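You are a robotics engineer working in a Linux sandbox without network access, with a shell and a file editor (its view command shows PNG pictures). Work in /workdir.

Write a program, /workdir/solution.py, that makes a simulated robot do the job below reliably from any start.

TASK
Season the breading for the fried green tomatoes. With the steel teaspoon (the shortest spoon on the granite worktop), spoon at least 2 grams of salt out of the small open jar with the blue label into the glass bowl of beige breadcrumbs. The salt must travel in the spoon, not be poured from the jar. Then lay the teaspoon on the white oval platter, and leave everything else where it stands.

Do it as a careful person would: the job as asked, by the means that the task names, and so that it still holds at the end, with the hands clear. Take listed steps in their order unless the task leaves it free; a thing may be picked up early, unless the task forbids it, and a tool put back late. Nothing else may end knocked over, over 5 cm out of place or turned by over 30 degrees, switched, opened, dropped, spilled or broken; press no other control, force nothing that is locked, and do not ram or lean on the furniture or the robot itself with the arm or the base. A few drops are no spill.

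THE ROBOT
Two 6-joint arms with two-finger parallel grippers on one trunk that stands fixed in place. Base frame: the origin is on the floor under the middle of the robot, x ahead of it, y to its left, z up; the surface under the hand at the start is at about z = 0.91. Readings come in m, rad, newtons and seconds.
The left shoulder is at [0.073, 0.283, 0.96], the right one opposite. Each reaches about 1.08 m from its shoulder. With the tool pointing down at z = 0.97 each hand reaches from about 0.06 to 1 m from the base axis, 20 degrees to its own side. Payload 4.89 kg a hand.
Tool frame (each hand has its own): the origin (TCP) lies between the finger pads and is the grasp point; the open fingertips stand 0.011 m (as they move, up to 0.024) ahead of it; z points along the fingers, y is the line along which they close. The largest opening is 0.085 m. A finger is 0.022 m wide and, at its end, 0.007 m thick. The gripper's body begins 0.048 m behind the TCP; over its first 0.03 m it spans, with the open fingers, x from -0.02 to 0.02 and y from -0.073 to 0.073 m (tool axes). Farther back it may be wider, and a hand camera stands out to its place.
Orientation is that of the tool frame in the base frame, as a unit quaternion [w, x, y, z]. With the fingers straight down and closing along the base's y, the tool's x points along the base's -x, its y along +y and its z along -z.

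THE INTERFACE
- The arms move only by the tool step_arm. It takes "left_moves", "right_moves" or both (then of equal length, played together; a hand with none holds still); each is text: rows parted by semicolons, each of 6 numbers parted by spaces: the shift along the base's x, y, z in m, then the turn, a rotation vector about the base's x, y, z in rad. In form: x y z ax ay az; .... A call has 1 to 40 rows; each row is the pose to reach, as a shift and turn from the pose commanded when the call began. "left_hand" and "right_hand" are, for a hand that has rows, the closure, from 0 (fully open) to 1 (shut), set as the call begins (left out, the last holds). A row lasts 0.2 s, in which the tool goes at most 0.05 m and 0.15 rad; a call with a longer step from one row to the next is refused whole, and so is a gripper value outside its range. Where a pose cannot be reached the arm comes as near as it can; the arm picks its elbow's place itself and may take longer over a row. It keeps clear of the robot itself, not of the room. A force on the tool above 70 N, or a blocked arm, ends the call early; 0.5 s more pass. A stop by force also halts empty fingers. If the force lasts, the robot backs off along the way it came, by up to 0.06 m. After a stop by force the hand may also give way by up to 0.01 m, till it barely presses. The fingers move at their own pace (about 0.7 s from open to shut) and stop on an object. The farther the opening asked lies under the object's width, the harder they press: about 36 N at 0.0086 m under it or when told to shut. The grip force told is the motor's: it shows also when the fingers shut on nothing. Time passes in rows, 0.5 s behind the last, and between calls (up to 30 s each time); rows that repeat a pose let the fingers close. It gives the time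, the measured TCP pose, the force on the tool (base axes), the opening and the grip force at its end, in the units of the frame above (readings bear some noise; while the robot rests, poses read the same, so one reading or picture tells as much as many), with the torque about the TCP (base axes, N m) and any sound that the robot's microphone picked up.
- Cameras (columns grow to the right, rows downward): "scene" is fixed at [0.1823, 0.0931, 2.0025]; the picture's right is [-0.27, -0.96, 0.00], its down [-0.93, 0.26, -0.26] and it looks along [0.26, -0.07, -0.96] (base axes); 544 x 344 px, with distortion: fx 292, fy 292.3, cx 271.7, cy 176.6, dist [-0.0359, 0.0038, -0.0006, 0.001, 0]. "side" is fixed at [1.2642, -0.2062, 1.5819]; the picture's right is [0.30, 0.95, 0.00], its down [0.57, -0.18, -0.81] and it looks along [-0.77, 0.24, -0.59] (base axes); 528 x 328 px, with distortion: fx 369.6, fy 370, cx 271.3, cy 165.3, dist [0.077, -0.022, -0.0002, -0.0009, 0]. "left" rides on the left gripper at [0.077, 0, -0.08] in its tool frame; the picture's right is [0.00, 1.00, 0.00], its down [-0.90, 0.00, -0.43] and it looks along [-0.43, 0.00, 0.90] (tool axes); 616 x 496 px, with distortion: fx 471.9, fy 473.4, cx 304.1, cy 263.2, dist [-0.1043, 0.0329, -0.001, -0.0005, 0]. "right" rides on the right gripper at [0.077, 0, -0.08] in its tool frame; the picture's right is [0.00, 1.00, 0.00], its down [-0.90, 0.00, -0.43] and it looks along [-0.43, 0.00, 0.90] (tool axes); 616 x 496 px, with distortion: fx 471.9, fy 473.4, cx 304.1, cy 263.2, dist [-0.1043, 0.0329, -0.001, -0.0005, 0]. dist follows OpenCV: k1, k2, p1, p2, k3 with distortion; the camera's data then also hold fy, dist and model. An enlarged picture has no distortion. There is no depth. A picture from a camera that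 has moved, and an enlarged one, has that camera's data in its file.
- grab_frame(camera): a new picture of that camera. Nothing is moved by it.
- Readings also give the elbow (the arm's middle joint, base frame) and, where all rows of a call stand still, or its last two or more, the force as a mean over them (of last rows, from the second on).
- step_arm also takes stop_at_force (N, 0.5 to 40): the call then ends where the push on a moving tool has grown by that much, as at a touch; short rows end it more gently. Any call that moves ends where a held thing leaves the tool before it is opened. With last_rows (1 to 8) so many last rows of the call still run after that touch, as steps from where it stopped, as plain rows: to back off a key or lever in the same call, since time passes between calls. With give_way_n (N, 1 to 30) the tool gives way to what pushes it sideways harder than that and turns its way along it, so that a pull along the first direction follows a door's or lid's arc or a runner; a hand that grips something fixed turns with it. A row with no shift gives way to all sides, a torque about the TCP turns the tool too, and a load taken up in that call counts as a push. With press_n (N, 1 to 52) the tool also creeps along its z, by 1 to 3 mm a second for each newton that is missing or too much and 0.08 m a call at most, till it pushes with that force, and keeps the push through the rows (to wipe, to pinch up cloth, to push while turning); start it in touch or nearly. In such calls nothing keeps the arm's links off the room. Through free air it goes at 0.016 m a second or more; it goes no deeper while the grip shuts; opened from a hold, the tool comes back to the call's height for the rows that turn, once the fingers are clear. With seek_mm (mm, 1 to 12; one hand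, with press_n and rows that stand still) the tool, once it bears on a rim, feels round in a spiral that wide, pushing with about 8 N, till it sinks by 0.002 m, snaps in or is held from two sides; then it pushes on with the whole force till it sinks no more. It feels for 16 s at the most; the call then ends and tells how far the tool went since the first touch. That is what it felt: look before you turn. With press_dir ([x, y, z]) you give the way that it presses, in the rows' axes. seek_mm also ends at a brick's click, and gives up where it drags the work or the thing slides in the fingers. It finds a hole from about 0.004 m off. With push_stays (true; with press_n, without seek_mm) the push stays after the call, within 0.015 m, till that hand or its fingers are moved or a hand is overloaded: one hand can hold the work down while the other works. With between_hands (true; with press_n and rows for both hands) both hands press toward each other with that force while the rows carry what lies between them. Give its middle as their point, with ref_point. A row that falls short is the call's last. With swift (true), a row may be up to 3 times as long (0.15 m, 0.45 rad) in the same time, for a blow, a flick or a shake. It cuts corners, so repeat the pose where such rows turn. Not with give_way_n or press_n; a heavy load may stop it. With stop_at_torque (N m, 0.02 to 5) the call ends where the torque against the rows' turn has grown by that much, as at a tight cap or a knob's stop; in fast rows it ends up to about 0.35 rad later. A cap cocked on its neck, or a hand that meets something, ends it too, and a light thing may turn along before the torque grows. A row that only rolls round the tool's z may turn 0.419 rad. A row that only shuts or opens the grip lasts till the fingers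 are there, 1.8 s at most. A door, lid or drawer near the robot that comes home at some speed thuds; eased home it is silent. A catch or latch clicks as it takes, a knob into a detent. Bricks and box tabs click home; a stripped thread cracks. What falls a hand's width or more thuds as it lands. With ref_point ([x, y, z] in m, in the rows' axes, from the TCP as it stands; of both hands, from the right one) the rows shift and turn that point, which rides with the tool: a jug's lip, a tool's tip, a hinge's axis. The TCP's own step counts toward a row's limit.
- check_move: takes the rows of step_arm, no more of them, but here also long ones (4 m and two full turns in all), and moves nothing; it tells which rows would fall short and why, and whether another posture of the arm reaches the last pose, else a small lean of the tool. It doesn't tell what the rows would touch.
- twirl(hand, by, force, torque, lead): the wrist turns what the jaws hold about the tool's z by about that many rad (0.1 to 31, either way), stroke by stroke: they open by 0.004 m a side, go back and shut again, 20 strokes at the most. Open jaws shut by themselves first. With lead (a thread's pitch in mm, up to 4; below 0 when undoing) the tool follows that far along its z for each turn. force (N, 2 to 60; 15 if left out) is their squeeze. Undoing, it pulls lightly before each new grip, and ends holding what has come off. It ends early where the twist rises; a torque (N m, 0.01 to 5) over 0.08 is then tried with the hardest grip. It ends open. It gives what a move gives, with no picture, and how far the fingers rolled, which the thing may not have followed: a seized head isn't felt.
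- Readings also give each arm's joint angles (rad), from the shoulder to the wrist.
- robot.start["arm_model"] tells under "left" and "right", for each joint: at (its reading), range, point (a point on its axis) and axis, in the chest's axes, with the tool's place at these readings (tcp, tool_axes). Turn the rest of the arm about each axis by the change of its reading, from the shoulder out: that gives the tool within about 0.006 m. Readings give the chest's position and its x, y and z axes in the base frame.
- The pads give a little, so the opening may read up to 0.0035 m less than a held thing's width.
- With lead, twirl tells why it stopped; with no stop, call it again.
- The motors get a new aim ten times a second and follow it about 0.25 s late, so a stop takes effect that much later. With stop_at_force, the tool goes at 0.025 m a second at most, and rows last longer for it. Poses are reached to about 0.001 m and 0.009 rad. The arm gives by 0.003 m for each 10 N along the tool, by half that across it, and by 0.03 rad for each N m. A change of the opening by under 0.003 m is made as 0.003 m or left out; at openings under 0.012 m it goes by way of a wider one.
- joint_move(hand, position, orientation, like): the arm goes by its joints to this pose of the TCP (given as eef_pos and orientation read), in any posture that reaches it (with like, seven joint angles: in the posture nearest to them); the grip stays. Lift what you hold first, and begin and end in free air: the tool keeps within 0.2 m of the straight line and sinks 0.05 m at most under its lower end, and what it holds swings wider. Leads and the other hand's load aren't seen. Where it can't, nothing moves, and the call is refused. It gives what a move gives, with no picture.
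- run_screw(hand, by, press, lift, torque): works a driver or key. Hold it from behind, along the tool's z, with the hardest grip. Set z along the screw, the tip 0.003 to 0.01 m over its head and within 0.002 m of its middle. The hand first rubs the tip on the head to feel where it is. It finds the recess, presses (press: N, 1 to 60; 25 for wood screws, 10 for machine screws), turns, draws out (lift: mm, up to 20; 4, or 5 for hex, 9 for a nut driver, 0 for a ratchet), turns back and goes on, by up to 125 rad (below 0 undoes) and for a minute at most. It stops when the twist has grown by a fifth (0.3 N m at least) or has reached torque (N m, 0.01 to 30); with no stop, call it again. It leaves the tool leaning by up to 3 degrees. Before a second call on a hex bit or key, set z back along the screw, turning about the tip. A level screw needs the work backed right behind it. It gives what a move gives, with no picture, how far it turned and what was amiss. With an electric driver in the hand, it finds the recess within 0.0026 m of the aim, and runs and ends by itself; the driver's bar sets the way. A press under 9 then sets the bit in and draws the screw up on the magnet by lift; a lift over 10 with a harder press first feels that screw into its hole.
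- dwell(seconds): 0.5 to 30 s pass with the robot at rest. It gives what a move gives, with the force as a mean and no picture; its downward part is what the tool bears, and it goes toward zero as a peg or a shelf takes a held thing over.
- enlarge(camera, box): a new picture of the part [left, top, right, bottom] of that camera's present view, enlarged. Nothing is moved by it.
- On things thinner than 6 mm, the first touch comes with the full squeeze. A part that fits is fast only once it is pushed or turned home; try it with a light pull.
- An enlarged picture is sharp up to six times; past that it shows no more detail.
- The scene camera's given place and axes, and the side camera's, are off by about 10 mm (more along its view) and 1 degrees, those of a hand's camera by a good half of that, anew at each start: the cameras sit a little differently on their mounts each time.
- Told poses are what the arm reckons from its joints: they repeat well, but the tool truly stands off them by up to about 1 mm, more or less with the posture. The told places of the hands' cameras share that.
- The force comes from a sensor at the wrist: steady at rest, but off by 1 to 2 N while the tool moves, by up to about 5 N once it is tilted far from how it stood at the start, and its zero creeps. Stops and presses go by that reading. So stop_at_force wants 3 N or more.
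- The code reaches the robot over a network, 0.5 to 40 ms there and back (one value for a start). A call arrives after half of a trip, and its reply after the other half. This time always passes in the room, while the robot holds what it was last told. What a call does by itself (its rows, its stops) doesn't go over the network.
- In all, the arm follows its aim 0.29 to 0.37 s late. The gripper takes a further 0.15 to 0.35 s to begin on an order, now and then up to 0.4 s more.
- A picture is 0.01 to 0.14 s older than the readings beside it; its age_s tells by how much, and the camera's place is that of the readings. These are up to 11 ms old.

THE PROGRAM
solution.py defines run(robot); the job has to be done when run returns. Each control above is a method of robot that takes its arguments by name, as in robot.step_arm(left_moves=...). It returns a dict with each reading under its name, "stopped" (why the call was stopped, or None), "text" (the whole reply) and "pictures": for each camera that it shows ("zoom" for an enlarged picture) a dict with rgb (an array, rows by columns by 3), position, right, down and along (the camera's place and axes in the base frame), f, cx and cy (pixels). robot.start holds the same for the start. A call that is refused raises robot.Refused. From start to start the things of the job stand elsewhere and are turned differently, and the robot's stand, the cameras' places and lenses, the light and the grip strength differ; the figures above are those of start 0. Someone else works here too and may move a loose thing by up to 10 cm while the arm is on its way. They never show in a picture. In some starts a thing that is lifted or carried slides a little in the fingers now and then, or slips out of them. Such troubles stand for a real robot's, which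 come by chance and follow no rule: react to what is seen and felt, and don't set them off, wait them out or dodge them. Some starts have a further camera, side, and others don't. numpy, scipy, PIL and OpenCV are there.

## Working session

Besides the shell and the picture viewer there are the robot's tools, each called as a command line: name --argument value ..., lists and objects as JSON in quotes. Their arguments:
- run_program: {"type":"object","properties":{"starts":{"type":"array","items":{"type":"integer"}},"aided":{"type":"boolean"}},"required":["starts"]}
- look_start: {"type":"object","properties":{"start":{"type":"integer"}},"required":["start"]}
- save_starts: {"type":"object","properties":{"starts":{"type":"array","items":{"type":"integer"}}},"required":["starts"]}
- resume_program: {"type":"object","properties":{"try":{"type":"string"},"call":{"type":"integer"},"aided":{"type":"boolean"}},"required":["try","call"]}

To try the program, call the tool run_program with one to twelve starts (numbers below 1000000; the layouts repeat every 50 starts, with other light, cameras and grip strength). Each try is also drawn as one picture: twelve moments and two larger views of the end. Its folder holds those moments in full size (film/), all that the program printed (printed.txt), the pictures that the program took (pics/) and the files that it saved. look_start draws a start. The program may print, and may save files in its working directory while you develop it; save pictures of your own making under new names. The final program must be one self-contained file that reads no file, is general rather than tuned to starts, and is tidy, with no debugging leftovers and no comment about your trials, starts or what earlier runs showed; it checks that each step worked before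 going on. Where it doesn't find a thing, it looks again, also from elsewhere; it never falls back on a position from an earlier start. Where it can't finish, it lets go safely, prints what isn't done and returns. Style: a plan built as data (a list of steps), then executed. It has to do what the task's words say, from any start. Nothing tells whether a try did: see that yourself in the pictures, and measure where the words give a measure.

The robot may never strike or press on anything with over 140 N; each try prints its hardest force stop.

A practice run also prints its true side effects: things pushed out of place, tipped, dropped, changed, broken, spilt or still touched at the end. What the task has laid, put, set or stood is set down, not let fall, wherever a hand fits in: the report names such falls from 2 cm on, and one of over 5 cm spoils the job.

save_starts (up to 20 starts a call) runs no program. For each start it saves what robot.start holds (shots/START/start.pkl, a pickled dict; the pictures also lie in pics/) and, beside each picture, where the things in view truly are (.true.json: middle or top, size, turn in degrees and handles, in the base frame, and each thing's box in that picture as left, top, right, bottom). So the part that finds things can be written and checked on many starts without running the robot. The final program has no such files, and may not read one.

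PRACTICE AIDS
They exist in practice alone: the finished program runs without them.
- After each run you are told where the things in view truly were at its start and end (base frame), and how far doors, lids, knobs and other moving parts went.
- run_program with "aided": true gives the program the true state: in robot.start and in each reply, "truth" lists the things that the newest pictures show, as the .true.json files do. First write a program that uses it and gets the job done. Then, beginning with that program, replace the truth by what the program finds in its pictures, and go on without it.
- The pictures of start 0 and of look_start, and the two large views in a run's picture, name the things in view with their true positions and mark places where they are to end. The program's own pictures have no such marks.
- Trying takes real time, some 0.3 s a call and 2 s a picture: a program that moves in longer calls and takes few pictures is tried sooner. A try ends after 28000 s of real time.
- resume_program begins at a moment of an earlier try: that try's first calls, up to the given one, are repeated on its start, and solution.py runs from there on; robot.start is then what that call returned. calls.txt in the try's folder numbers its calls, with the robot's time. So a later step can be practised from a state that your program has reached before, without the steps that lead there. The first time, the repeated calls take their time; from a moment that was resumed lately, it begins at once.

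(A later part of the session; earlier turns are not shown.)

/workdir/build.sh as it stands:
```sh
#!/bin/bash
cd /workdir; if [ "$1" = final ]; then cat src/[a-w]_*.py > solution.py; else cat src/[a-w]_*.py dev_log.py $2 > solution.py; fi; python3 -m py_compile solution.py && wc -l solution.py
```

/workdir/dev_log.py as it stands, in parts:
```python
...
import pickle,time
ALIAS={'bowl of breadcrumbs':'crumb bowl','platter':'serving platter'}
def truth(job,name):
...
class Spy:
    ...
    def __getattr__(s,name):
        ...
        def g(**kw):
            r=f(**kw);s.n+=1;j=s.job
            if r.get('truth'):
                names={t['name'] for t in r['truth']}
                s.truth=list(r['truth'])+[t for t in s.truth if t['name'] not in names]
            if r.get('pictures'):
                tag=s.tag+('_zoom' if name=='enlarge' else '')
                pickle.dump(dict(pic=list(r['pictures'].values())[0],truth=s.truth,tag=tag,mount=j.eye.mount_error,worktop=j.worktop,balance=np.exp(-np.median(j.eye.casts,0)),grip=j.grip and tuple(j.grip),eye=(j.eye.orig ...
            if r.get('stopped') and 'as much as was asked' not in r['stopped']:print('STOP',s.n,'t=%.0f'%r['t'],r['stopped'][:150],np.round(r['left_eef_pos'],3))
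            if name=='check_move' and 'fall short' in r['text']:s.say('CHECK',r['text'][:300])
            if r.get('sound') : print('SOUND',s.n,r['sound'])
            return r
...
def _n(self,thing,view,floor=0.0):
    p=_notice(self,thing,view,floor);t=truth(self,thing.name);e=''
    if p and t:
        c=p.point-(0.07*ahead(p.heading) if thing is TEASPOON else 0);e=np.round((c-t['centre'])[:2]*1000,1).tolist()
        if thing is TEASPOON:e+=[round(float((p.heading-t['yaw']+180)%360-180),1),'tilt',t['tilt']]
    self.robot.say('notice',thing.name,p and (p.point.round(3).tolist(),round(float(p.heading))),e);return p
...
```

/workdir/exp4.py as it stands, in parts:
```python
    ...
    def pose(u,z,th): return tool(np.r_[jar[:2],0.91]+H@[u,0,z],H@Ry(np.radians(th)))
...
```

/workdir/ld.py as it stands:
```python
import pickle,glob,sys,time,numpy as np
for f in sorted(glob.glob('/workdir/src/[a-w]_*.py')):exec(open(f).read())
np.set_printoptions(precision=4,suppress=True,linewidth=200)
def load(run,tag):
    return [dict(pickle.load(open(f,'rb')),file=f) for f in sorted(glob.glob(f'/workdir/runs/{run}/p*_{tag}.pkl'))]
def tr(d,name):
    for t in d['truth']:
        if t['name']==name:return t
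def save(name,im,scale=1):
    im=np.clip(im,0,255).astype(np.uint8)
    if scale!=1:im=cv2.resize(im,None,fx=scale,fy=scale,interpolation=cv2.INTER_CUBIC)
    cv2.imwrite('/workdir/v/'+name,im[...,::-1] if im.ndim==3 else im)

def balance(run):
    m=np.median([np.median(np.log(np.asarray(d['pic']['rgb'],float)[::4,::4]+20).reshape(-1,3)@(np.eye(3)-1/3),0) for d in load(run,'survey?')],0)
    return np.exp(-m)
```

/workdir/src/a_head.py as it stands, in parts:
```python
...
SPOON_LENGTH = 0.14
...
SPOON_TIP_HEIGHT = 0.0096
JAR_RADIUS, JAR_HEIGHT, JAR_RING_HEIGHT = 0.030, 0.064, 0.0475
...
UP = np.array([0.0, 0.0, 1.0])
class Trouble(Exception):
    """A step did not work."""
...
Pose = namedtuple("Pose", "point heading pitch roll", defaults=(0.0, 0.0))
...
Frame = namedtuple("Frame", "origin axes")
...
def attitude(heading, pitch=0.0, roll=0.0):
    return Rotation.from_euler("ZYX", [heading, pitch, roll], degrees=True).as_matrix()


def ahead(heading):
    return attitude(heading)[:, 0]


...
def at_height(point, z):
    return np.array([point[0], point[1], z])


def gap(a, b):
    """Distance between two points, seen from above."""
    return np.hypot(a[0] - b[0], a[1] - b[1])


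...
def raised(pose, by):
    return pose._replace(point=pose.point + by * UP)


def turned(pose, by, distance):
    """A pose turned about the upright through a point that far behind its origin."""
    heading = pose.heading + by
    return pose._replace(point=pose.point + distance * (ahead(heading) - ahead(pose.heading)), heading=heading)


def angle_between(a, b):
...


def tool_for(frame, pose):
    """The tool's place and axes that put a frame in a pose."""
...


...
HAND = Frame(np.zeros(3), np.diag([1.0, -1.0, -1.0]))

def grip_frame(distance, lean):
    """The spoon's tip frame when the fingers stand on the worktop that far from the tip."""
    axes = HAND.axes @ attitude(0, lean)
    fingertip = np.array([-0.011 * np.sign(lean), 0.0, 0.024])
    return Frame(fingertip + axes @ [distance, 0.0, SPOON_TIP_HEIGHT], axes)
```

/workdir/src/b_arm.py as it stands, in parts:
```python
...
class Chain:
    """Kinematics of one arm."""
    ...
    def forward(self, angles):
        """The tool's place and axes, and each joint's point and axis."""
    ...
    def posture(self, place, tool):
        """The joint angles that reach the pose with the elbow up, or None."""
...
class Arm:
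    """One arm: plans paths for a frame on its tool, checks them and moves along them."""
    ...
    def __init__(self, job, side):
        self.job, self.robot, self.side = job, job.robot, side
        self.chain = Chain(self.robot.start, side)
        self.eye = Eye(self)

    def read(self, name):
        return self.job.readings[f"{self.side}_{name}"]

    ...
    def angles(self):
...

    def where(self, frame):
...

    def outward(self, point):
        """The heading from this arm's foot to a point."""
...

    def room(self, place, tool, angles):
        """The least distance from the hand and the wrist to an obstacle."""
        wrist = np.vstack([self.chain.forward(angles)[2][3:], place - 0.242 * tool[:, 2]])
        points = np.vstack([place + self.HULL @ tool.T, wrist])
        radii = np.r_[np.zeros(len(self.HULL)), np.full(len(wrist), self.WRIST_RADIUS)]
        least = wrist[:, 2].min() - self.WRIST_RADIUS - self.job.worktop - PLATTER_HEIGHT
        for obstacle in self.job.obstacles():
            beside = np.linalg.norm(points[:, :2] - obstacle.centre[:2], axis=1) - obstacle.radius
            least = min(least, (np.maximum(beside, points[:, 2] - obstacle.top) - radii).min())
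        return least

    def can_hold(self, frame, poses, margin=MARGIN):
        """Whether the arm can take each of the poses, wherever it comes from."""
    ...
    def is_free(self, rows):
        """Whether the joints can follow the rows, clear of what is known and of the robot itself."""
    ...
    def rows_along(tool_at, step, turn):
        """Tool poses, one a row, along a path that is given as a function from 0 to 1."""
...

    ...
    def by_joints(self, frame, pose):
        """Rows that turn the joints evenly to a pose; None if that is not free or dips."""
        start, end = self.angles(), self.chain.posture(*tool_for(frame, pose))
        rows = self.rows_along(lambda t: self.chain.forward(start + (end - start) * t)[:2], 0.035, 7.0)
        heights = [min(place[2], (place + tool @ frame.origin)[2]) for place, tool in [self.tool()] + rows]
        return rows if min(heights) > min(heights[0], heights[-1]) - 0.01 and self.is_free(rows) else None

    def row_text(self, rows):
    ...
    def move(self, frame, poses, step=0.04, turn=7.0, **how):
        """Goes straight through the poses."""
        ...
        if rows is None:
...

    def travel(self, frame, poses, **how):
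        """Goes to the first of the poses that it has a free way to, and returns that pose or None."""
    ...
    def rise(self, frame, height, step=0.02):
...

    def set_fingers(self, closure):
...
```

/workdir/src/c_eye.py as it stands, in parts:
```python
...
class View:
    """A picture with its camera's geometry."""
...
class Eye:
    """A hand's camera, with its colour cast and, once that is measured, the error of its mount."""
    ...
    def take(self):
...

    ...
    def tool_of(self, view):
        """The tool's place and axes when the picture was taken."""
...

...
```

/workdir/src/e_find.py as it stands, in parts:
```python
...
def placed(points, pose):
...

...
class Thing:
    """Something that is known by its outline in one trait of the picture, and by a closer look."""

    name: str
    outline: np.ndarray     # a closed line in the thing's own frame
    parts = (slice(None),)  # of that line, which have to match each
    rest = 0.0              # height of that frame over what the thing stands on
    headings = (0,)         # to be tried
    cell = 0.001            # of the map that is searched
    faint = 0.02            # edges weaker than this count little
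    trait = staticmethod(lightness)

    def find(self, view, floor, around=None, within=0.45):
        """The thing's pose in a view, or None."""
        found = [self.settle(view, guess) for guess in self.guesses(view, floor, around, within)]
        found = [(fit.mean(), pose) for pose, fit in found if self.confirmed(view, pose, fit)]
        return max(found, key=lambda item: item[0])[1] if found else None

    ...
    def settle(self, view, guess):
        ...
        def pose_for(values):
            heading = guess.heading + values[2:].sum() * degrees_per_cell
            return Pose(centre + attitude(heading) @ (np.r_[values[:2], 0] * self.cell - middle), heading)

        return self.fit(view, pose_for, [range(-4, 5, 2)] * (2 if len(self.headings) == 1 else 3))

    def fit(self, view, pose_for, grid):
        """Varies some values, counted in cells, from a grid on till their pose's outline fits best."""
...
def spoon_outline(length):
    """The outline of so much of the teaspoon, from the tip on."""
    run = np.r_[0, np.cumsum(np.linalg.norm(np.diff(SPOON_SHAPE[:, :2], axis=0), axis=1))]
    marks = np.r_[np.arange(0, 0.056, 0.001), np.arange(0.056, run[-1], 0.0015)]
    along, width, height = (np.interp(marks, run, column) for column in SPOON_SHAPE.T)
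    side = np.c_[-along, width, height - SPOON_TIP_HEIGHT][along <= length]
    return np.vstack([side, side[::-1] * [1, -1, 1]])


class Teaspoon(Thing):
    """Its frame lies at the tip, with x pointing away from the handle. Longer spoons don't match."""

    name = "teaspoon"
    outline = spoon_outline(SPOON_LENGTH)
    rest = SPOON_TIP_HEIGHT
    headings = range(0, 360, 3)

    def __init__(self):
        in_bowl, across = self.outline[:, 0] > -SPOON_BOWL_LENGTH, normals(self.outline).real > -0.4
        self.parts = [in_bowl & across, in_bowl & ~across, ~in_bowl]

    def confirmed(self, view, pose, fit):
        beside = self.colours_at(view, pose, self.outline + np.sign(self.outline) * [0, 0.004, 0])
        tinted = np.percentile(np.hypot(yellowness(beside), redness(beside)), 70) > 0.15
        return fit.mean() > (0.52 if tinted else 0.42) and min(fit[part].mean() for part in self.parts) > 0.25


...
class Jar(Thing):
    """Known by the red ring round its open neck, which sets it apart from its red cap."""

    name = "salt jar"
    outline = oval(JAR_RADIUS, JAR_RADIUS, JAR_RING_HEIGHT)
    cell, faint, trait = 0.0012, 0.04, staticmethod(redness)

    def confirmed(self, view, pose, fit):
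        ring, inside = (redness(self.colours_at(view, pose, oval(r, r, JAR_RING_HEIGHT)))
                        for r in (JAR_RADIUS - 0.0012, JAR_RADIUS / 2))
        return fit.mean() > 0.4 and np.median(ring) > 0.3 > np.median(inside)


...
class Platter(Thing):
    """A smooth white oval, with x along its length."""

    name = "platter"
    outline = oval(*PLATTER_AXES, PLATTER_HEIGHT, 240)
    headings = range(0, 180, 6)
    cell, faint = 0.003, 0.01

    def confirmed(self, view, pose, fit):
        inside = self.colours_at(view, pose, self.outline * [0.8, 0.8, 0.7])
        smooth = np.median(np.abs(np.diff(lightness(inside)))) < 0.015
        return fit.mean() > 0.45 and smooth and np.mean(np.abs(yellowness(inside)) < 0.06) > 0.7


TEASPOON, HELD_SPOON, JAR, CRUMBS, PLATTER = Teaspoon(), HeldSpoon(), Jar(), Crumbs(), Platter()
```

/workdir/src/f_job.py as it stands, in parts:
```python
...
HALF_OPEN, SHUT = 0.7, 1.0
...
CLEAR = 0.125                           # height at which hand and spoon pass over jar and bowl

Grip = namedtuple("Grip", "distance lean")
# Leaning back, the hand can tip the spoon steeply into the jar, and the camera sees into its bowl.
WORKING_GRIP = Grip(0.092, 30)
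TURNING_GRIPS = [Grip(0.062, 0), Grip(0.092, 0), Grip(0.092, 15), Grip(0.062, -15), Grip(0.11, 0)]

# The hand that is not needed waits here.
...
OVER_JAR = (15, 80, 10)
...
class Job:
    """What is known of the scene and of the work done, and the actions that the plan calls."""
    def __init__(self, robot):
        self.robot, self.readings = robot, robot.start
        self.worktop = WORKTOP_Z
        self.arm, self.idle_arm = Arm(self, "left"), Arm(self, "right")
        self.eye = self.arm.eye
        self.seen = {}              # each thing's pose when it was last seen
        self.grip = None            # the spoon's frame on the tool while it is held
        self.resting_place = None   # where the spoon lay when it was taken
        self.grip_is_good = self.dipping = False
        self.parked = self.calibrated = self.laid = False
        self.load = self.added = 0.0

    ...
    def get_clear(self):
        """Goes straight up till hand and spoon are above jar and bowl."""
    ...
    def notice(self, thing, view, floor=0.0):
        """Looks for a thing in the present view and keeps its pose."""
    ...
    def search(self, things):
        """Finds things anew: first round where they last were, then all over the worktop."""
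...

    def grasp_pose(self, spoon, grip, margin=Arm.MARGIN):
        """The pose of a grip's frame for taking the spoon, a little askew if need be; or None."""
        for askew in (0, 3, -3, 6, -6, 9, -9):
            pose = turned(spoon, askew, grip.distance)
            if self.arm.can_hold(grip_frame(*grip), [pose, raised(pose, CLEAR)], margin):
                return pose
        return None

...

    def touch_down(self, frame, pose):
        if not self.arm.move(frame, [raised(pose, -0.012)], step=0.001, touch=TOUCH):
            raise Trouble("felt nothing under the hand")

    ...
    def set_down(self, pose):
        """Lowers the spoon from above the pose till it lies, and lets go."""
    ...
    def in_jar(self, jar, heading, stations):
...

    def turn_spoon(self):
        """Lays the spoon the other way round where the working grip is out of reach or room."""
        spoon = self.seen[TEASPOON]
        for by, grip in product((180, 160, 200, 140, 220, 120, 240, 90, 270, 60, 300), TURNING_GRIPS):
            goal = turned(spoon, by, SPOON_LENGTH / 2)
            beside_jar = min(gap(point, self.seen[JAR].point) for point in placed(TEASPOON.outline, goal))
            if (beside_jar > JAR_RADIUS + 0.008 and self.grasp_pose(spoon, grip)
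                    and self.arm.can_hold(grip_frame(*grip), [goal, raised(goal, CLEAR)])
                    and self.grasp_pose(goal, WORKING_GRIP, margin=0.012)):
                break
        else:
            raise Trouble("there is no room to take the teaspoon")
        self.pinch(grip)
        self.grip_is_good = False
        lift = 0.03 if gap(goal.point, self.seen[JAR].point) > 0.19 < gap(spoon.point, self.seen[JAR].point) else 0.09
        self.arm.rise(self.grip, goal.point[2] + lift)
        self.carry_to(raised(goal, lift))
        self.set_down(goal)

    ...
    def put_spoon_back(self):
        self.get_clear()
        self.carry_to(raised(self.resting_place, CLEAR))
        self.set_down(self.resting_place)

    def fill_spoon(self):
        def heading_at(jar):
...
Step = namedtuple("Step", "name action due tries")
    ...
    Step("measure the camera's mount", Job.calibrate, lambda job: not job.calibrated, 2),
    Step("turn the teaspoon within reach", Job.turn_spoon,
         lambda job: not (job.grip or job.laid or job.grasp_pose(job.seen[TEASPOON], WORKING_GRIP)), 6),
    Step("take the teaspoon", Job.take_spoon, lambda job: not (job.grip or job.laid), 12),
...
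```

View /workdir/v/a.png

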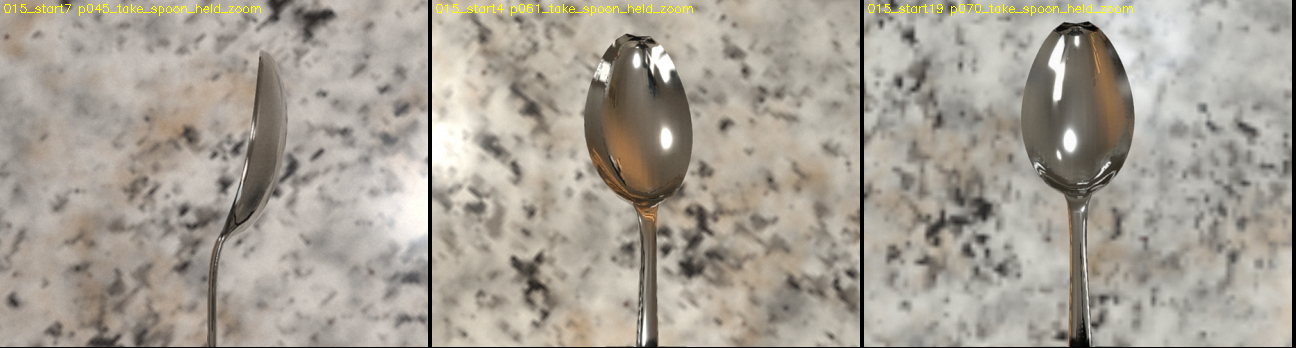

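```bash
cd /workdir && cat > fake.py <<'E'
exec(open('/workdir/ld.py').read())
class Fake:
    class Refused(Exception):pass
    def __init__(s,n): s.start=pickle.load(open(f'/workdir/shots/{n%50}/start.pkl','rb'))
    def check_move(s,**k):return {'text':''}
def put(job,place,tool):
    q=job.arm.chain.posture(place,tool);r=dict(job.readings);x,y,z,w=Rotation.from_matrix(tool).as_quat()
    a=np.zeros(7);a[Chain.TURNING]=q
    r.update({'left_eef_pos':place,'left_orientation':[w,x,y,z],'left_joint angles':a});job.readings=r
def know(job,truth):
    for t in truth:
        c=at_height(t['centre'],0.91)
        if t['name']=='teaspoon':job.seen[TEASPOON]=Pose(c+0.07*ahead(t['yaw'])+UP*SPOON_TIP_HEIGHT,t['yaw'])
        if t['name']=='salt jar':job.seen[JAR]=Pose(c,0)
        if t['name']=='crumb bowl':job.seen[CRUMBS]=Pose(c,0)
        if t['name']=='serving platter':job.seen[PLATTER]=Pose(c,t['yaw'])
E
python3 - <<'E'
exec(open('/workdir/fake.py').read())
j=Job(Fake(19));d=load('016_start19','*held_zoom')[0];know(j,d['truth']);j.grip=Frame(*d['grip'])
put(j,*j.eye.tool_of(View(d['pic'])));a=j.arm
print(a.where(j.grip),a.angles())
jar=j.seen[JAR];p=j.in_jar(jar,a.outward(jar.point)+105,[OVER_JAR])[0];p=p._replace(point=at_height(p.point,0.91+CLEAR))
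print(p,a.can_hold(j.grip,[p]),a.chain.posture(*tool_for(j.grip,p)))
start,end=a.angles(),a.chain.posture(*tool_for(j.grip,p))
for t in np.linspace(0,1,11):
    q=start+(end-start)*t;pl,to=a.chain.forward(q)[:2];print(pl,pl+to@j.grip.origin,round(a.room(pl,to,q),3))
E
```

```text
Pose(point=array([ 0.3865, -0.3032,  1.024 ]), heading=np.float64(-86.89917274832555), pitch=np.float64(0.2617808537365603), roll=np.float64(0.27339114206168325)) [0.7924 0.3112 1.6612 2.379  1.2389 2.4848]
Pose(point=array([ 0.5339, -0.0663,  1.035 ]), heading=np.float64(58.04183121648185), pitch=10, roll=0.0) True [ 0.845   0.5875  1.0043  1.4889  1.905  -1.2662]
[ 0.381  -0.2087  1.0408] [ 0.3862 -0.303   1.0237] 0.102
[ 0.3953 -0.2064  1.0374] [ 0.3754 -0.2962  1.0102] 0.112
[ 0.4086 -0.2027  1.0351] [ 0.3663 -0.2787  0.9947] 0.114
[ 0.4209 -0.1978  1.0342] [ 0.3622 -0.2512  0.9803] 0.103
[ 0.4322 -0.1918  1.0346] [ 0.3655 -0.216   0.9701] 0.079
[ 0.4428 -0.1849  1.0365] [ 0.3778 -0.1769  0.9664] 0.069
[ 0.4526 -0.1772  1.0399] [ 0.3992 -0.1384  0.9703] 0.065
[ 0.4617 -0.169   1.0447] [ 0.4283 -0.1051  0.9814] 0.054
[ 0.4703 -0.1603  1.051 ] [ 0.4628 -0.0808  0.9978] 0.057
[ 0.4784 -0.1514  1.0587] [ 0.4992 -0.0677  1.0168] 0.06
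[ 0.486  -0.1424  1.0678] [ 0.5337 -0.066   1.035 ] 0.068
```

```bash
cd /workdir && cat > t20.py <<'E'
exec(open('/workdir/ld.py').read())
def settle(view,guess):
    s=TEASPOON;middle=at_height(s.outline.mean(0),0);centre=placed(middle,guess);dpc=np.degrees(s.cell/0.07)
    def pose_for(v):
        h=guess.heading+v[2]*dpc
        return Pose(centre+attitude(h)@(np.r_[v[:2],0]*s.cell-middle),h,0,v[3]*6)
    return s.fit(view,pose_for,[range(-2,3,2)]*3+[(-3,0,3)])
for run in ('016_start4','016_start7','016_start19','015_start4','015_start7'):
    for d in load(run,'t*_spoon*')[:9]:
        if 'held' in d['tag']:continue
        v=View(d['pic'],d['mount'],d['balance']);t=tr(d,'teaspoon')
        g=Pose(at_height(t['centre'],d['worktop']+SPOON_TIP_HEIGHT)+0.07*ahead(t['yaw']),t['yaw'])
        p0,f0=TEASPOON.settle(v,g);p,f=settle(v,p0)
        print(run,d['file'][-26:-4],'h %.2f'%(v.origin[2]-.91),'tilt',t['tilt'],'flat %.2f'%f0.mean(),[round(float(f0[q].mean()),2) for q in TEASPOON.parts],'| %.2f'%f.mean(),[round(float(f[q].mean()),2) for q in TEASPOON.parts],'roll %.1f'%p.roll)
E
python3 t20.py
```

```text
016_start4 start4/p030_take_spoon h 0.26 tilt 0 flat 0.63 [0.71, 0.72, 0.57] | 0.63 [0.7, 0.73, 0.56] roll -4.1
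016_start4 start4/p033_take_spoon h 0.17 tilt 0 flat 0.61 [0.7, 0.74, 0.52] | 0.64 [0.71, 0.76, 0.56] roll -4.5
016_start4 start4/p045_take_spoon h 0.37 tilt 13 flat 0.52 [0.64, 0.56, 0.46] | 0.60 [0.7, 0.6, 0.56] roll -16.1
016_start4 4/p046_take_spoon_zoom h 0.37 tilt 13 flat 0.49 [0.53, 0.49, 0.48] | 0.66 [0.74, 0.69, 0.61] roll -18.0
016_start4 start4/p049_take_spoon h 0.26 tilt 13 flat 0.47 [0.46, 0.5, 0.46] | 0.62 [0.67, 0.67, 0.59] roll -16.7
016_start4 start4/p052_take_spoon h 0.17 tilt 13 flat 0.46 [0.36, 0.55, 0.44] | 0.63 [0.58, 0.72, 0.61] roll -18.1
016_start4 start4/p057_take_spoon h 0.44 tilt 13 flat 0.55 [0.74, 0.53, 0.5] | 0.60 [0.73, 0.58, 0.57] roll -14.3
016_start4 4/p058_take_spoon_zoom h 0.44 tilt 13 flat 0.47 [0.63, 0.43, 0.43] | 0.61 [0.72, 0.63, 0.56] roll -18.1
016_start4 start4/p061_take_spoon h 0.26 tilt 13 flat 0.45 [0.49, 0.52, 0.4] | 0.63 [0.69, 0.65, 0.6] roll -17.5
016_start7 start7/p032_take_spoon h 0.25 tilt 0 flat 0.59 [0.81, 0.72, 0.46] | 0.62 [0.79, 0.74, 0.51] roll 7.7
016_start7 start7/p035_take_spoon h 0.16 tilt 0 flat 0.54 [0.88, 0.6, 0.39] | 0.57 [0.9, 0.63, 0.43] roll 4.8
016_start7 start7/p057_take_spoon h 0.25 tilt 18 flat 0.48 [0.41, 0.39, 0.55] | 0.56 [0.66, 0.52, 0.55] roll 16.8
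016_start19 tart19/p032_turn_spoon h 0.22 tilt 0 flat 0.62 [0.56, 0.59, 0.66] | 0.64 [0.57, 0.61, 0.68] roll -4.7
016_start19 tart19/p035_turn_spoon h 0.13 tilt 0 flat 0.63 [0.65, 0.7, 0.6] | 0.66 [0.64, 0.74, 0.63] roll -4.0
016_start19 tart19/p057_take_spoon h 0.25 tilt 0 flat 0.55 [0.75, 0.64, 0.43] | 0.57 [0.78, 0.67, 0.46] roll -8.6
016_start19 tart19/p060_take_spoon h 0.16 tilt 0 flat 0.61 [0.78, 0.68, 0.52] | 0.60 [0.8, 0.68, 0.5] roll -2.9
015_start4 start4/p030_take_spoon h 0.26 tilt 0 flat 0.63 [0.7, 0.75, 0.55] | 0.63 [0.69, 0.76, 0.54] roll -6.0
015_start4 start4/p033_take_spoon h 0.17 tilt 0 flat 0.60 [0.74, 0.73, 0.49] | 0.63 [0.72, 0.77, 0.54] roll -5.2
015_start4 start4/p047_take_spoon h 0.33 tilt 18 flat 0.55 [0.47, 0.66, 0.52] | 0.61 [0.61, 0.71, 0.57] roll 14.6
015_start4 4/p048_take_spoon_zoom h 0.33 tilt 18 flat 0.58 [0.52, 0.74, 0.53] | 0.69 [0.59, 0.72, 0.71] roll 16.1
015_start4 start4/p051_take_spoon h 0.17 tilt 18 flat 0.46 [0.35, 0.33, 0.56] | 0.46 [0.52, 0.52, 0.4] roll 31.1
015_start7 start7/p032_take_spoon h 0.25 tilt 0 flat 0.61 [0.81, 0.71, 0.51] | 0.64 [0.81, 0.73, 0.55] roll 7.3
015_start7 start7/p035_take_spoon h 0.16 tilt 0 flat 0.55 [0.89, 0.59, 0.43] | 0.57 [0.89, 0.62, 0.45] roll 4.8
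```

```bash
cd /workdir && python3 - <<'E'
def sub(p,a,b):
    s=open(p).read();assert s.count(a)==1,(p,a,s.count(a));open(p,'w').write(s.replace(a,b))
sub('src/a_head.py','''def grip_frame(distance, lean):
    """The spoon's tip frame when the fingers stand on the worktop that far from the tip."""
    axes = HAND.axes @ attitude(0, lean)
''','''def grip_frame(distance, lean, facing):
    """The spoon's tip frame when the fingers stand on the worktop that far from the tip."""
    axes = HAND.axes @ attitude(0, lean) @ attitude(facing)
''')
sub('src/b_arm.py','''        """Rows that turn the joints evenly to a pose; None if that is not free or dips."""
        start, end = self.angles(), self.chain.posture(*tool_for(frame, pose))
        rows = self.rows_along(lambda t: self.chain.forward(start + (end - start) * t)[:2], 0.035, 7.0)
        heights = [min(place[2], (place + tool @ frame.origin)[2]) for place, tool in [self.tool()] + rows]
        return rows if min(heights) > min(heights[0], heights[-1]) - 0.01 and self.is_free(rows) else None
''','''        """Rows that turn the joints evenly to a pose, lifted where they would dip; None if not free."""
        goal = tool_for(frame, pose)
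        start, end = self.angles(), self.chain.posture(*goal)
        floor = min(self.lowest(*self.tool()), self.lowest(*goal))

        def tool_at(t):
            place, tool = self.chain.forward(start + (end - start) * t)[:2]
            return place + UP * max(0.0, floor - self.lowest(place, tool)), tool

        rows = self.rows_along(tool_at, 0.035, 7.0)
        return rows if self.is_free(rows) else None
''')
sub('src/b_arm.py','''    def room(self, place, tool, angles):''','''    def lowest(self, place, tool):
        """The height of the lowest point of the hand and of what it holds."""
        points = np.vstack([self.HULL, self.held.origin]) if self.held else self.HULL
        return (place + points @ tool.T)[:, 2].min()

    def room(self, place, tool, angles):''')
sub('src/b_arm.py','''        self.eye = Eye(self)
''','''        self.eye = Eye(self)
        self.held = None    # the frame of the spoon's tip while it is in the fingers
''')
sub('src/e_find.py','''            heading = guess.heading + values[2:].sum() * degrees_per_cell
            return Pose(centre + attitude(heading) @ (np.r_[values[:2], 0] * self.cell - middle), heading)

        return self.fit(view, pose_for, [range(-4, 5, 2)] * (2 if len(self.headings) == 1 else 3))
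''','''            x, y, turn, roll = np.pad(values, (0, 4 - len(values)))
            heading = guess.heading + turn * degrees_per_cell
            point = centre + attitude(heading) @ (np.array([x, y, 0]) * self.cell - middle)
            return Pose(point, heading, 0.0, 25 * np.tanh(roll / 4))

        return self.fit(view, pose_for, ([range(-4, 5, 2)] * 3 + [(-3, 0, 3)])[:self.freedoms])
''')
sub('src/e_find.py','''    headings = (0,)         # to be tried
''','''    headings = (0,)         # to be tried
    freedoms = 2            # so many of: two shifts, a turn, a roll
''')
sub('src/e_find.py','''    headings = range(0, 360, 3)
''','''    headings, freedoms = range(0, 360, 3), 4
''')
sub('src/e_find.py','''    headings = range(0, 180, 6)
''','''    headings, freedoms = range(0, 180, 6), 3
''')
sub('src/e_find.py','fit.mean() > (0.52 if tinted else 0.42)','fit.mean() > (0.54 if tinted else 0.45)')
E
sed -i 's/self\.grip\b/self.arm.held/g; s/job\.grip\b/job.arm.held/g' src/f_job.py
sed -i 's/self\.grip\b/self.arm.held/g; s/j\.grip\b/j.arm.held/g' dev_log.py
grep -n "arm.held" src/f_job.py | wc -l
```

```text
26
```

```bash
cd /workdir && python3 - <<'E'
def sub(p,a,b):
    s=open(p).read();assert s.count(a)==1,(p,a,s.count(a));open(p,'w').write(s.replace(a,b))
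p='src/f_job.py'
sub(p,'''Grip = namedtuple("Grip", "distance lean")''','''Grip = namedtuple("Grip", "distance lean facing", defaults=(0, 0))''')
sub(p,'''TURNING_GRIPS = [Grip(0.062, 0), Grip(0.092, 0), Grip(0.092, 15), Grip(0.062, -15), Grip(0.11, 0)]
''','''TURNING_GRIPS = [Grip(0.062), Grip(0.092), Grip(0.062, 0, 180), Grip(0.092, 0, 180), Grip(0.092, 15), Grip(0.062, -15)]
PRESSING_GRIPS = [Grip(0.118, 30), Grip(0.122), Grip(0.122, 0, 180), Grip(0.118, -15)]
''')
sub(p,'''        self.arm.held = None            # the spoon's frame on the tool while it is held
''','')
sub(p,"self.grip_is_good = self.dipping = False","self.grip_is_good = self.dipping = self.tilted = False")
sub(p,'''            self.arm.held, self.load = None, 0.0
            raise''','''            self.arm.held, self.load, self.tilted = None, 0.0, True
            raise''')
sub(p,'''        points = np.vstack([Arm.HULL] + ([self.arm.held.origin] if self.arm.held else []))
        lowest = (place + points @ tool.T)[:, 2].min()
        self.arm.rise(HAND, place[2] + self.worktop + CLEAR - 0.02 - lowest)
''','''        self.arm.rise(HAND, place[2] + self.worktop + CLEAR - 0.02 - self.arm.lowest(place, tool))
''')
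s=open(p).read()
a=s.index('    def grasp_pose');b=s.index('    def touch_down')
s=s[:a]+'''    def can_take(self, spoon, grip, margin=Arm.MARGIN):
        return self.arm.can_hold(grip_frame(*grip), [spoon, raised(spoon, CLEAR)], margin)

    def come_down(self, grip):
        """Brings the half-open fingers just over the spoon's handle, looking on the way; returns its pose."""
        frame, spoon = grip_frame(*grip), self.seen[TEASPOON]._replace(roll=0.0)
        self.get_clear()
        if not self.arm.travel(frame, [raised(spoon, CLEAR)], closure=HALF_OPEN):
            raise Trouble("no free way to the teaspoon")
        for height in (0.03, 0.012):
            expected, view = spoon, self.eye.take()
            self.notice(JAR, view)
            if not self.notice(TEASPOON, view):
                self.search([TEASPOON])
                raise Trouble("the teaspoon was not to be seen from close by")
            spoon = self.seen[TEASPOON]._replace(roll=0.0)
            if gap(spoon.point, expected.point) > 0.012 or angle_between(spoon.heading, expected.heading) > 8:
                raise Trouble("the teaspoon is not where it was")
            self.arm.move(frame, [raised(spoon, height)], step=0.02)
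        return spoon

    def pinch(self, grip):
        """Shuts the fingers on the spoon's handle, just off the worktop."""
        frame, spoon = grip_frame(*grip), self.come_down(grip)
        self.touch_down(frame, spoon)
        self.arm.move(frame, [raised(self.arm.where(frame), 0.001)])
        self.arm.set_fingers(SHUT)
        if not 0.0015 < self.arm.read("gripper_width") < 0.011:
            self.arm.set_fingers(HALF_OPEN)
            raise Trouble("the fingers missed the teaspoon's handle")
        self.arm.held, self.resting_place = frame, spoon

'''+s[b:]
a=s.index('    def turn_spoon');b=s.index('        self.pinch(grip)\n')
s=s[:a]+'''    def level_spoon(self):
        """A spoon that has fallen comes to rest on one side of its bowl; a touch on the handle rights it."""
        grip = next((grip for grip in PRESSING_GRIPS if self.can_take(self.seen[TEASPOON], grip)), None)
        if grip:
            frame, spoon = grip_frame(*grip), self.come_down(grip)
            self.arm.set_fingers(SHUT)
            self.touch_down(frame, spoon)
            self.arm.move(frame, [raised(spoon, 0.012)], step=0.003)
        self.tilted = False

    def turn_spoon(self):
        """Lays the spoon the other way round where the working grip is out of reach or room."""
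        spoon = self.seen[TEASPOON]._replace(roll=0.0)
        for by, grip in product((40, -40, 180, 160, -160, 140, -140, 120, -120, 90, -90, 60, -60), TURNING_GRIPS):
            goal = turned(spoon, by, SPOON_LENGTH / 2)
            beside_jar = min(gap(point, self.seen[JAR].point) for point in placed(TEASPOON.outline, goal))
            if (beside_jar > JAR_RADIUS + 0.008 and self.can_take(spoon, grip) and self.can_take(goal, grip)
                    and all(self.can_take(turned(goal, more, SPOON_LENGTH / 2), WORKING_GRIP, 0.012) for more in (-6, 6))):
                break
        else:
            raise Trouble("there is no room to take the teaspoon")
'''+s[b:]
open(p,'w').write(s)
sub(p,'''        self.set_down(self.resting_place)
''','''        self.set_down(self.resting_place)
        self.tilted = True
''')
sub(p,'''    Step("turn the teaspoon within reach"''','''    Step("level the teaspoon", Job.level_spoon, lambda job: job.tilted and not job.seasoned, 12),
    Step("turn the teaspoon within reach"''')
sub(p,"job.grasp_pose(job.seen[TEASPOON], WORKING_GRIP)","job.can_take(job.seen[TEASPOON], WORKING_GRIP)")
sub(p,'''        return self.arm.can_hold(grip_frame(*grip), [spoon, raised(spoon, CLEAR)], margin)
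''','''        spoon = spoon._replace(roll=0.0)
        return self.arm.can_hold(grip_frame(*grip), [spoon, raised(spoon, CLEAR)], margin)
''')
sub('dev_log.py',"'tilt',t['tilt']]","'tilt',t['tilt'],round(float(p.roll))]")
E
./build.sh
```

```text
1181 solution.py
```

run_program --starts '[4,19,7]' --aided true

```text
start 4: the program ran to its end; ended at 253 s after 175 calls; force stops 0; side effects: none; picture: runs/017_start4/film.png
truly, at the start (base frame, m): teaspoon middle [0.356, -0.17, 0.917], turned 38.0 degrees; salt jar middle [0.516, 0.002, 0.942], turned 52.0 degrees; crumb bowl middle [0.821, 0.184, 0.956], turned -90.0 degrees; serving platter middle [0.32, 0.3, 0.924], turned -90.0 degrees; salt jar cap middle [0.57, -0.15, 0.918], turned -90.0 degrees; green tomato slice middle [0.544, 0.403, 0.92], turned -121.0 degrees; glass lid middle [0.82, -0.187, 1.093], turned -109.0 degrees; green tomato slice middle [0.554, 0.324, 0.92], turned -168.0 degrees; green tomato slice middle [0.653, 0.393, 0.92], turned 51.0 degrees; baking tray middle [0.591, 0.274, 0.922], turned -92.0 degrees; paper towel middle [0.591, 0.273, 0.914], its own corners [[0.484, 0.452, 0.915], [0.474, 0.1, 0.914], [0.698, 0.094, 0.914], [0.708, 0.446, 0.914]], 100% lying open; green tomato slice middle [0.663, 0.307, 0.92], turned 4.0 degrees; green tomato slice middle [0.543, 0.244, 0.92], turned 145.0 degrees; electric skillet middle [0.818, -0.181, 0.992], turned -90.0 degrees; green tomato slice middle [0.666, 0.235, 0.921], turned -43.0 degrees; bamboo board middle [0.795, -0.194, 0.919], turned -90.0 degrees
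truly, at the end (base frame, m): teaspoon middle [0.321, 0.299, 0.923], turned 90.0 degrees; salt jar middle [0.515, 0.001, 0.942], turned 54.0 degrees; crumb bowl middle [0.821, 0.184, 0.956], turned -90.0 degrees; serving platter middle [0.32, 0.3, 0.924], turned -90.0 degrees; green tomato slice middle [0.543, 0.244, 0.92], turned 145.0 degrees; green tomato slice middle [0.554, 0.324, 0.92], turned -168.0 degrees; green tomato slice middle [0.55, 0.159, 0.92], turned 98.0 degrees; green tomato slice middle [0.544, 0.403, 0.92], turned -121.0 degrees; baking tray middle [0.591, 0.274, 0.922], turned -92.0 degrees; paper towel middle [0.591, 0.273, 0.914], its own corners [[0.484, 0.452, 0.915], [0.474, 0.1, 0.914], [0.698, 0.094, 0.914], [0.708, 0.446, 0.914]], 100% lying open
About 3.7 g of salt went into the breadcrumbs.
The teaspoon lies on the platter.
take fill(3.6) empty fill(1.2) empty put level take fill(1.4) empty lay

start 19: the program ran to its end; ended at 197 s after 144 calls; force stops 0; side effects: none; picture: runs/017_start19/film.png
truly, at the start (base frame, m): teaspoon middle [0.383, -0.233, 0.917], turned 93.0 degrees; salt jar middle [0.526, -0.079, 0.942], turned -177.0 degrees; crumb bowl middle [0.871, 0.084, 0.956], turned -90.0 degrees; serving platter middle [0.37, 0.2, 0.924], turned -90.0 degrees; green tomato slice middle [0.604, 0.224, 0.92], turned -168.0 degrees; green tomato slice middle [0.593, 0.144, 0.92], turned 145.0 degrees; green tomato slice middle [0.594, 0.303, 0.92], turned -121.0 degrees; salt jar cap middle [0.62, -0.25, 0.918], turned -90.0 degrees; baking tray middle [0.641, 0.174, 0.922], turned -92.0 degrees; paper towel middle [0.641, 0.173, 0.914], its own corners [[0.534, 0.352, 0.915], [0.524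, 0.0, 0.914], [0.748, -0.006, 0.914], [0.758, 0.346, 0.914]], 100% lying open; green tomato slice middle [0.6, 0.059, 0.92], turned 98.0 degrees; green tomato slice middle [0.713, 0.207, 0.92], turned 4.0 degrees; green tomato slice middle [0.703, 0.292, 0.92], turned 51.0 degrees; green tomato slice middle [0.716, 0.135, 0.921], turned -43.0 degrees; green tomato slice middle [0.706, 0.059, 0.92], turned -90.0 degrees; glass lid middle [0.87, -0.287, 1.093], turned -109.0 degrees
truly, at the end (base frame, m): teaspoon middle [0.37, 0.2, 0.923], turned 90.0 degrees; salt jar middle [0.527, -0.078, 0.942], turned -177.0 degrees; crumb bowl middle [0.871, 0.084, 0.956], turned -90.0 degrees; serving platter middle [0.37, 0.2, 0.924], turned -90.0 degrees; green tomato slice middle [0.593, 0.144, 0.92], turned 145.0 degrees; green tomato slice middle [0.604, 0.224, 0.92], turned -168.0 degrees; green tomato slice middle [0.6, 0.059, 0.92], turned 98.0 degrees; green tomato slice middle [0.594, 0.303, 0.92], turned -121.0 degrees; baking tray middle [0.641, 0.174, 0.922], turned -92.0 degrees; paper towel middle [0.641, 0.173, 0.914], its own corners [[0.534, 0.352, 0.915], [0.524, 0.0, 0.914], [0.748, -0.006, 0.914], [0.758, 0.346, 0.914]], 100% lying open
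truly, parts that move: second utensil unit drawer slides from 0 (shut) to 495 (open) mm: 0 at the start, 0 to 0 on the way, 0 at the end
About 4.4 g of salt went into the breadcrumbs.
The teaspoon lies on the platter.
turn take fill(2.8) empty fill(2.2) empty lay

start 7: the program ran to its end; ended at 295 s after 207 calls; force stops 0; side effects: none; picture: runs/017_start7/film.png
truly, at the start (base frame, m): teaspoon middle [0.423, -0.219, 0.917], turned -50.0 degrees; salt jar middle [0.574, 0.014, 0.942], turned -87.0 degrees; crumb bowl middle [0.871, 0.184, 0.956], turned -90.0 degrees; serving platter middle [0.37, 0.3, 0.924], turned -90.0 degrees; green tomato slice middle [0.604, 0.324, 0.92], turned -168.0 degrees; green tomato slice middle [0.594, 0.403, 0.92], turned -121.0 degrees; green tomato slice middle [0.593, 0.244, 0.92], turned 145.0 degrees; baking tray middle [0.641, 0.274, 0.922], turned -92.0 degrees; paper towel middle [0.641, 0.273, 0.914], its own corners [[0.534, 0.452, 0.915], [0.524, 0.1, 0.914], [0.748, 0.094, 0.914], [0.758, 0.446, 0.914]], 100% lying open; green tomato slice middle [0.703, 0.392, 0.92], turned 51.0 degrees; green tomato slice middle [0.713, 0.307, 0.92], turned 4.0 degrees; green tomato slice middle [0.6, 0.159, 0.92], turned 98.0 degrees; green tomato slice middle [0.716, 0.235, 0.921], turned -43.0 degrees; salt jar cap middle [0.62, -0.15, 0.918], turned -90.0 degrees; green tomato slice middle [0.706, 0.159, 0.92], turned -90.0 degrees; dredging fork middle [0.555, 0.65, 0.921], turned -86.0 degrees
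truly, at the end (base frame, m): teaspoon middle [0.37, 0.299, 0.923], turned 90.0 degrees; salt jar middle [0.582, 0.02, 0.942], turned -93.0 degrees; crumb bowl middle [0.871, 0.184, 0.956], turned -90.0 degrees; serving platter middle [0.37, 0.3, 0.924], turned -90.0 degrees; green tomato slice middle [0.593, 0.244, 0.92], turned 145.0 degrees; green tomato slice middle [0.604, 0.324, 0.92], turned -168.0 degrees; green tomato slice middle [0.6, 0.159, 0.92], turned 98.0 degrees; green tomato slice middle [0.594, 0.403, 0.92], turned -121.0 degrees; baking tray middle [0.641, 0.274, 0.922], turned -92.0 degrees; paper towel middle [0.641, 0.273, 0.914], its own corners [[0.534, 0.452, 0.915], [0.524, 0.1, 0.914], [0.748, 0.094, 0.914], [0.758, 0.446, 0.914]], 100% lying open
truly, parts that move: heat dial turns from 0 (shut) to 220 (open) degrees: 40 at the start, 40 to 40 on the way, 40 at the end
While trying to level the teaspoon: the teaspoon is not where it was.
About 6.1 g of salt went into the breadcrumbs.
The teaspoon lies on the platter.
turn take fill(0.0) empty fill(5.1) empty put level level take fill(3.3) empty lay
```

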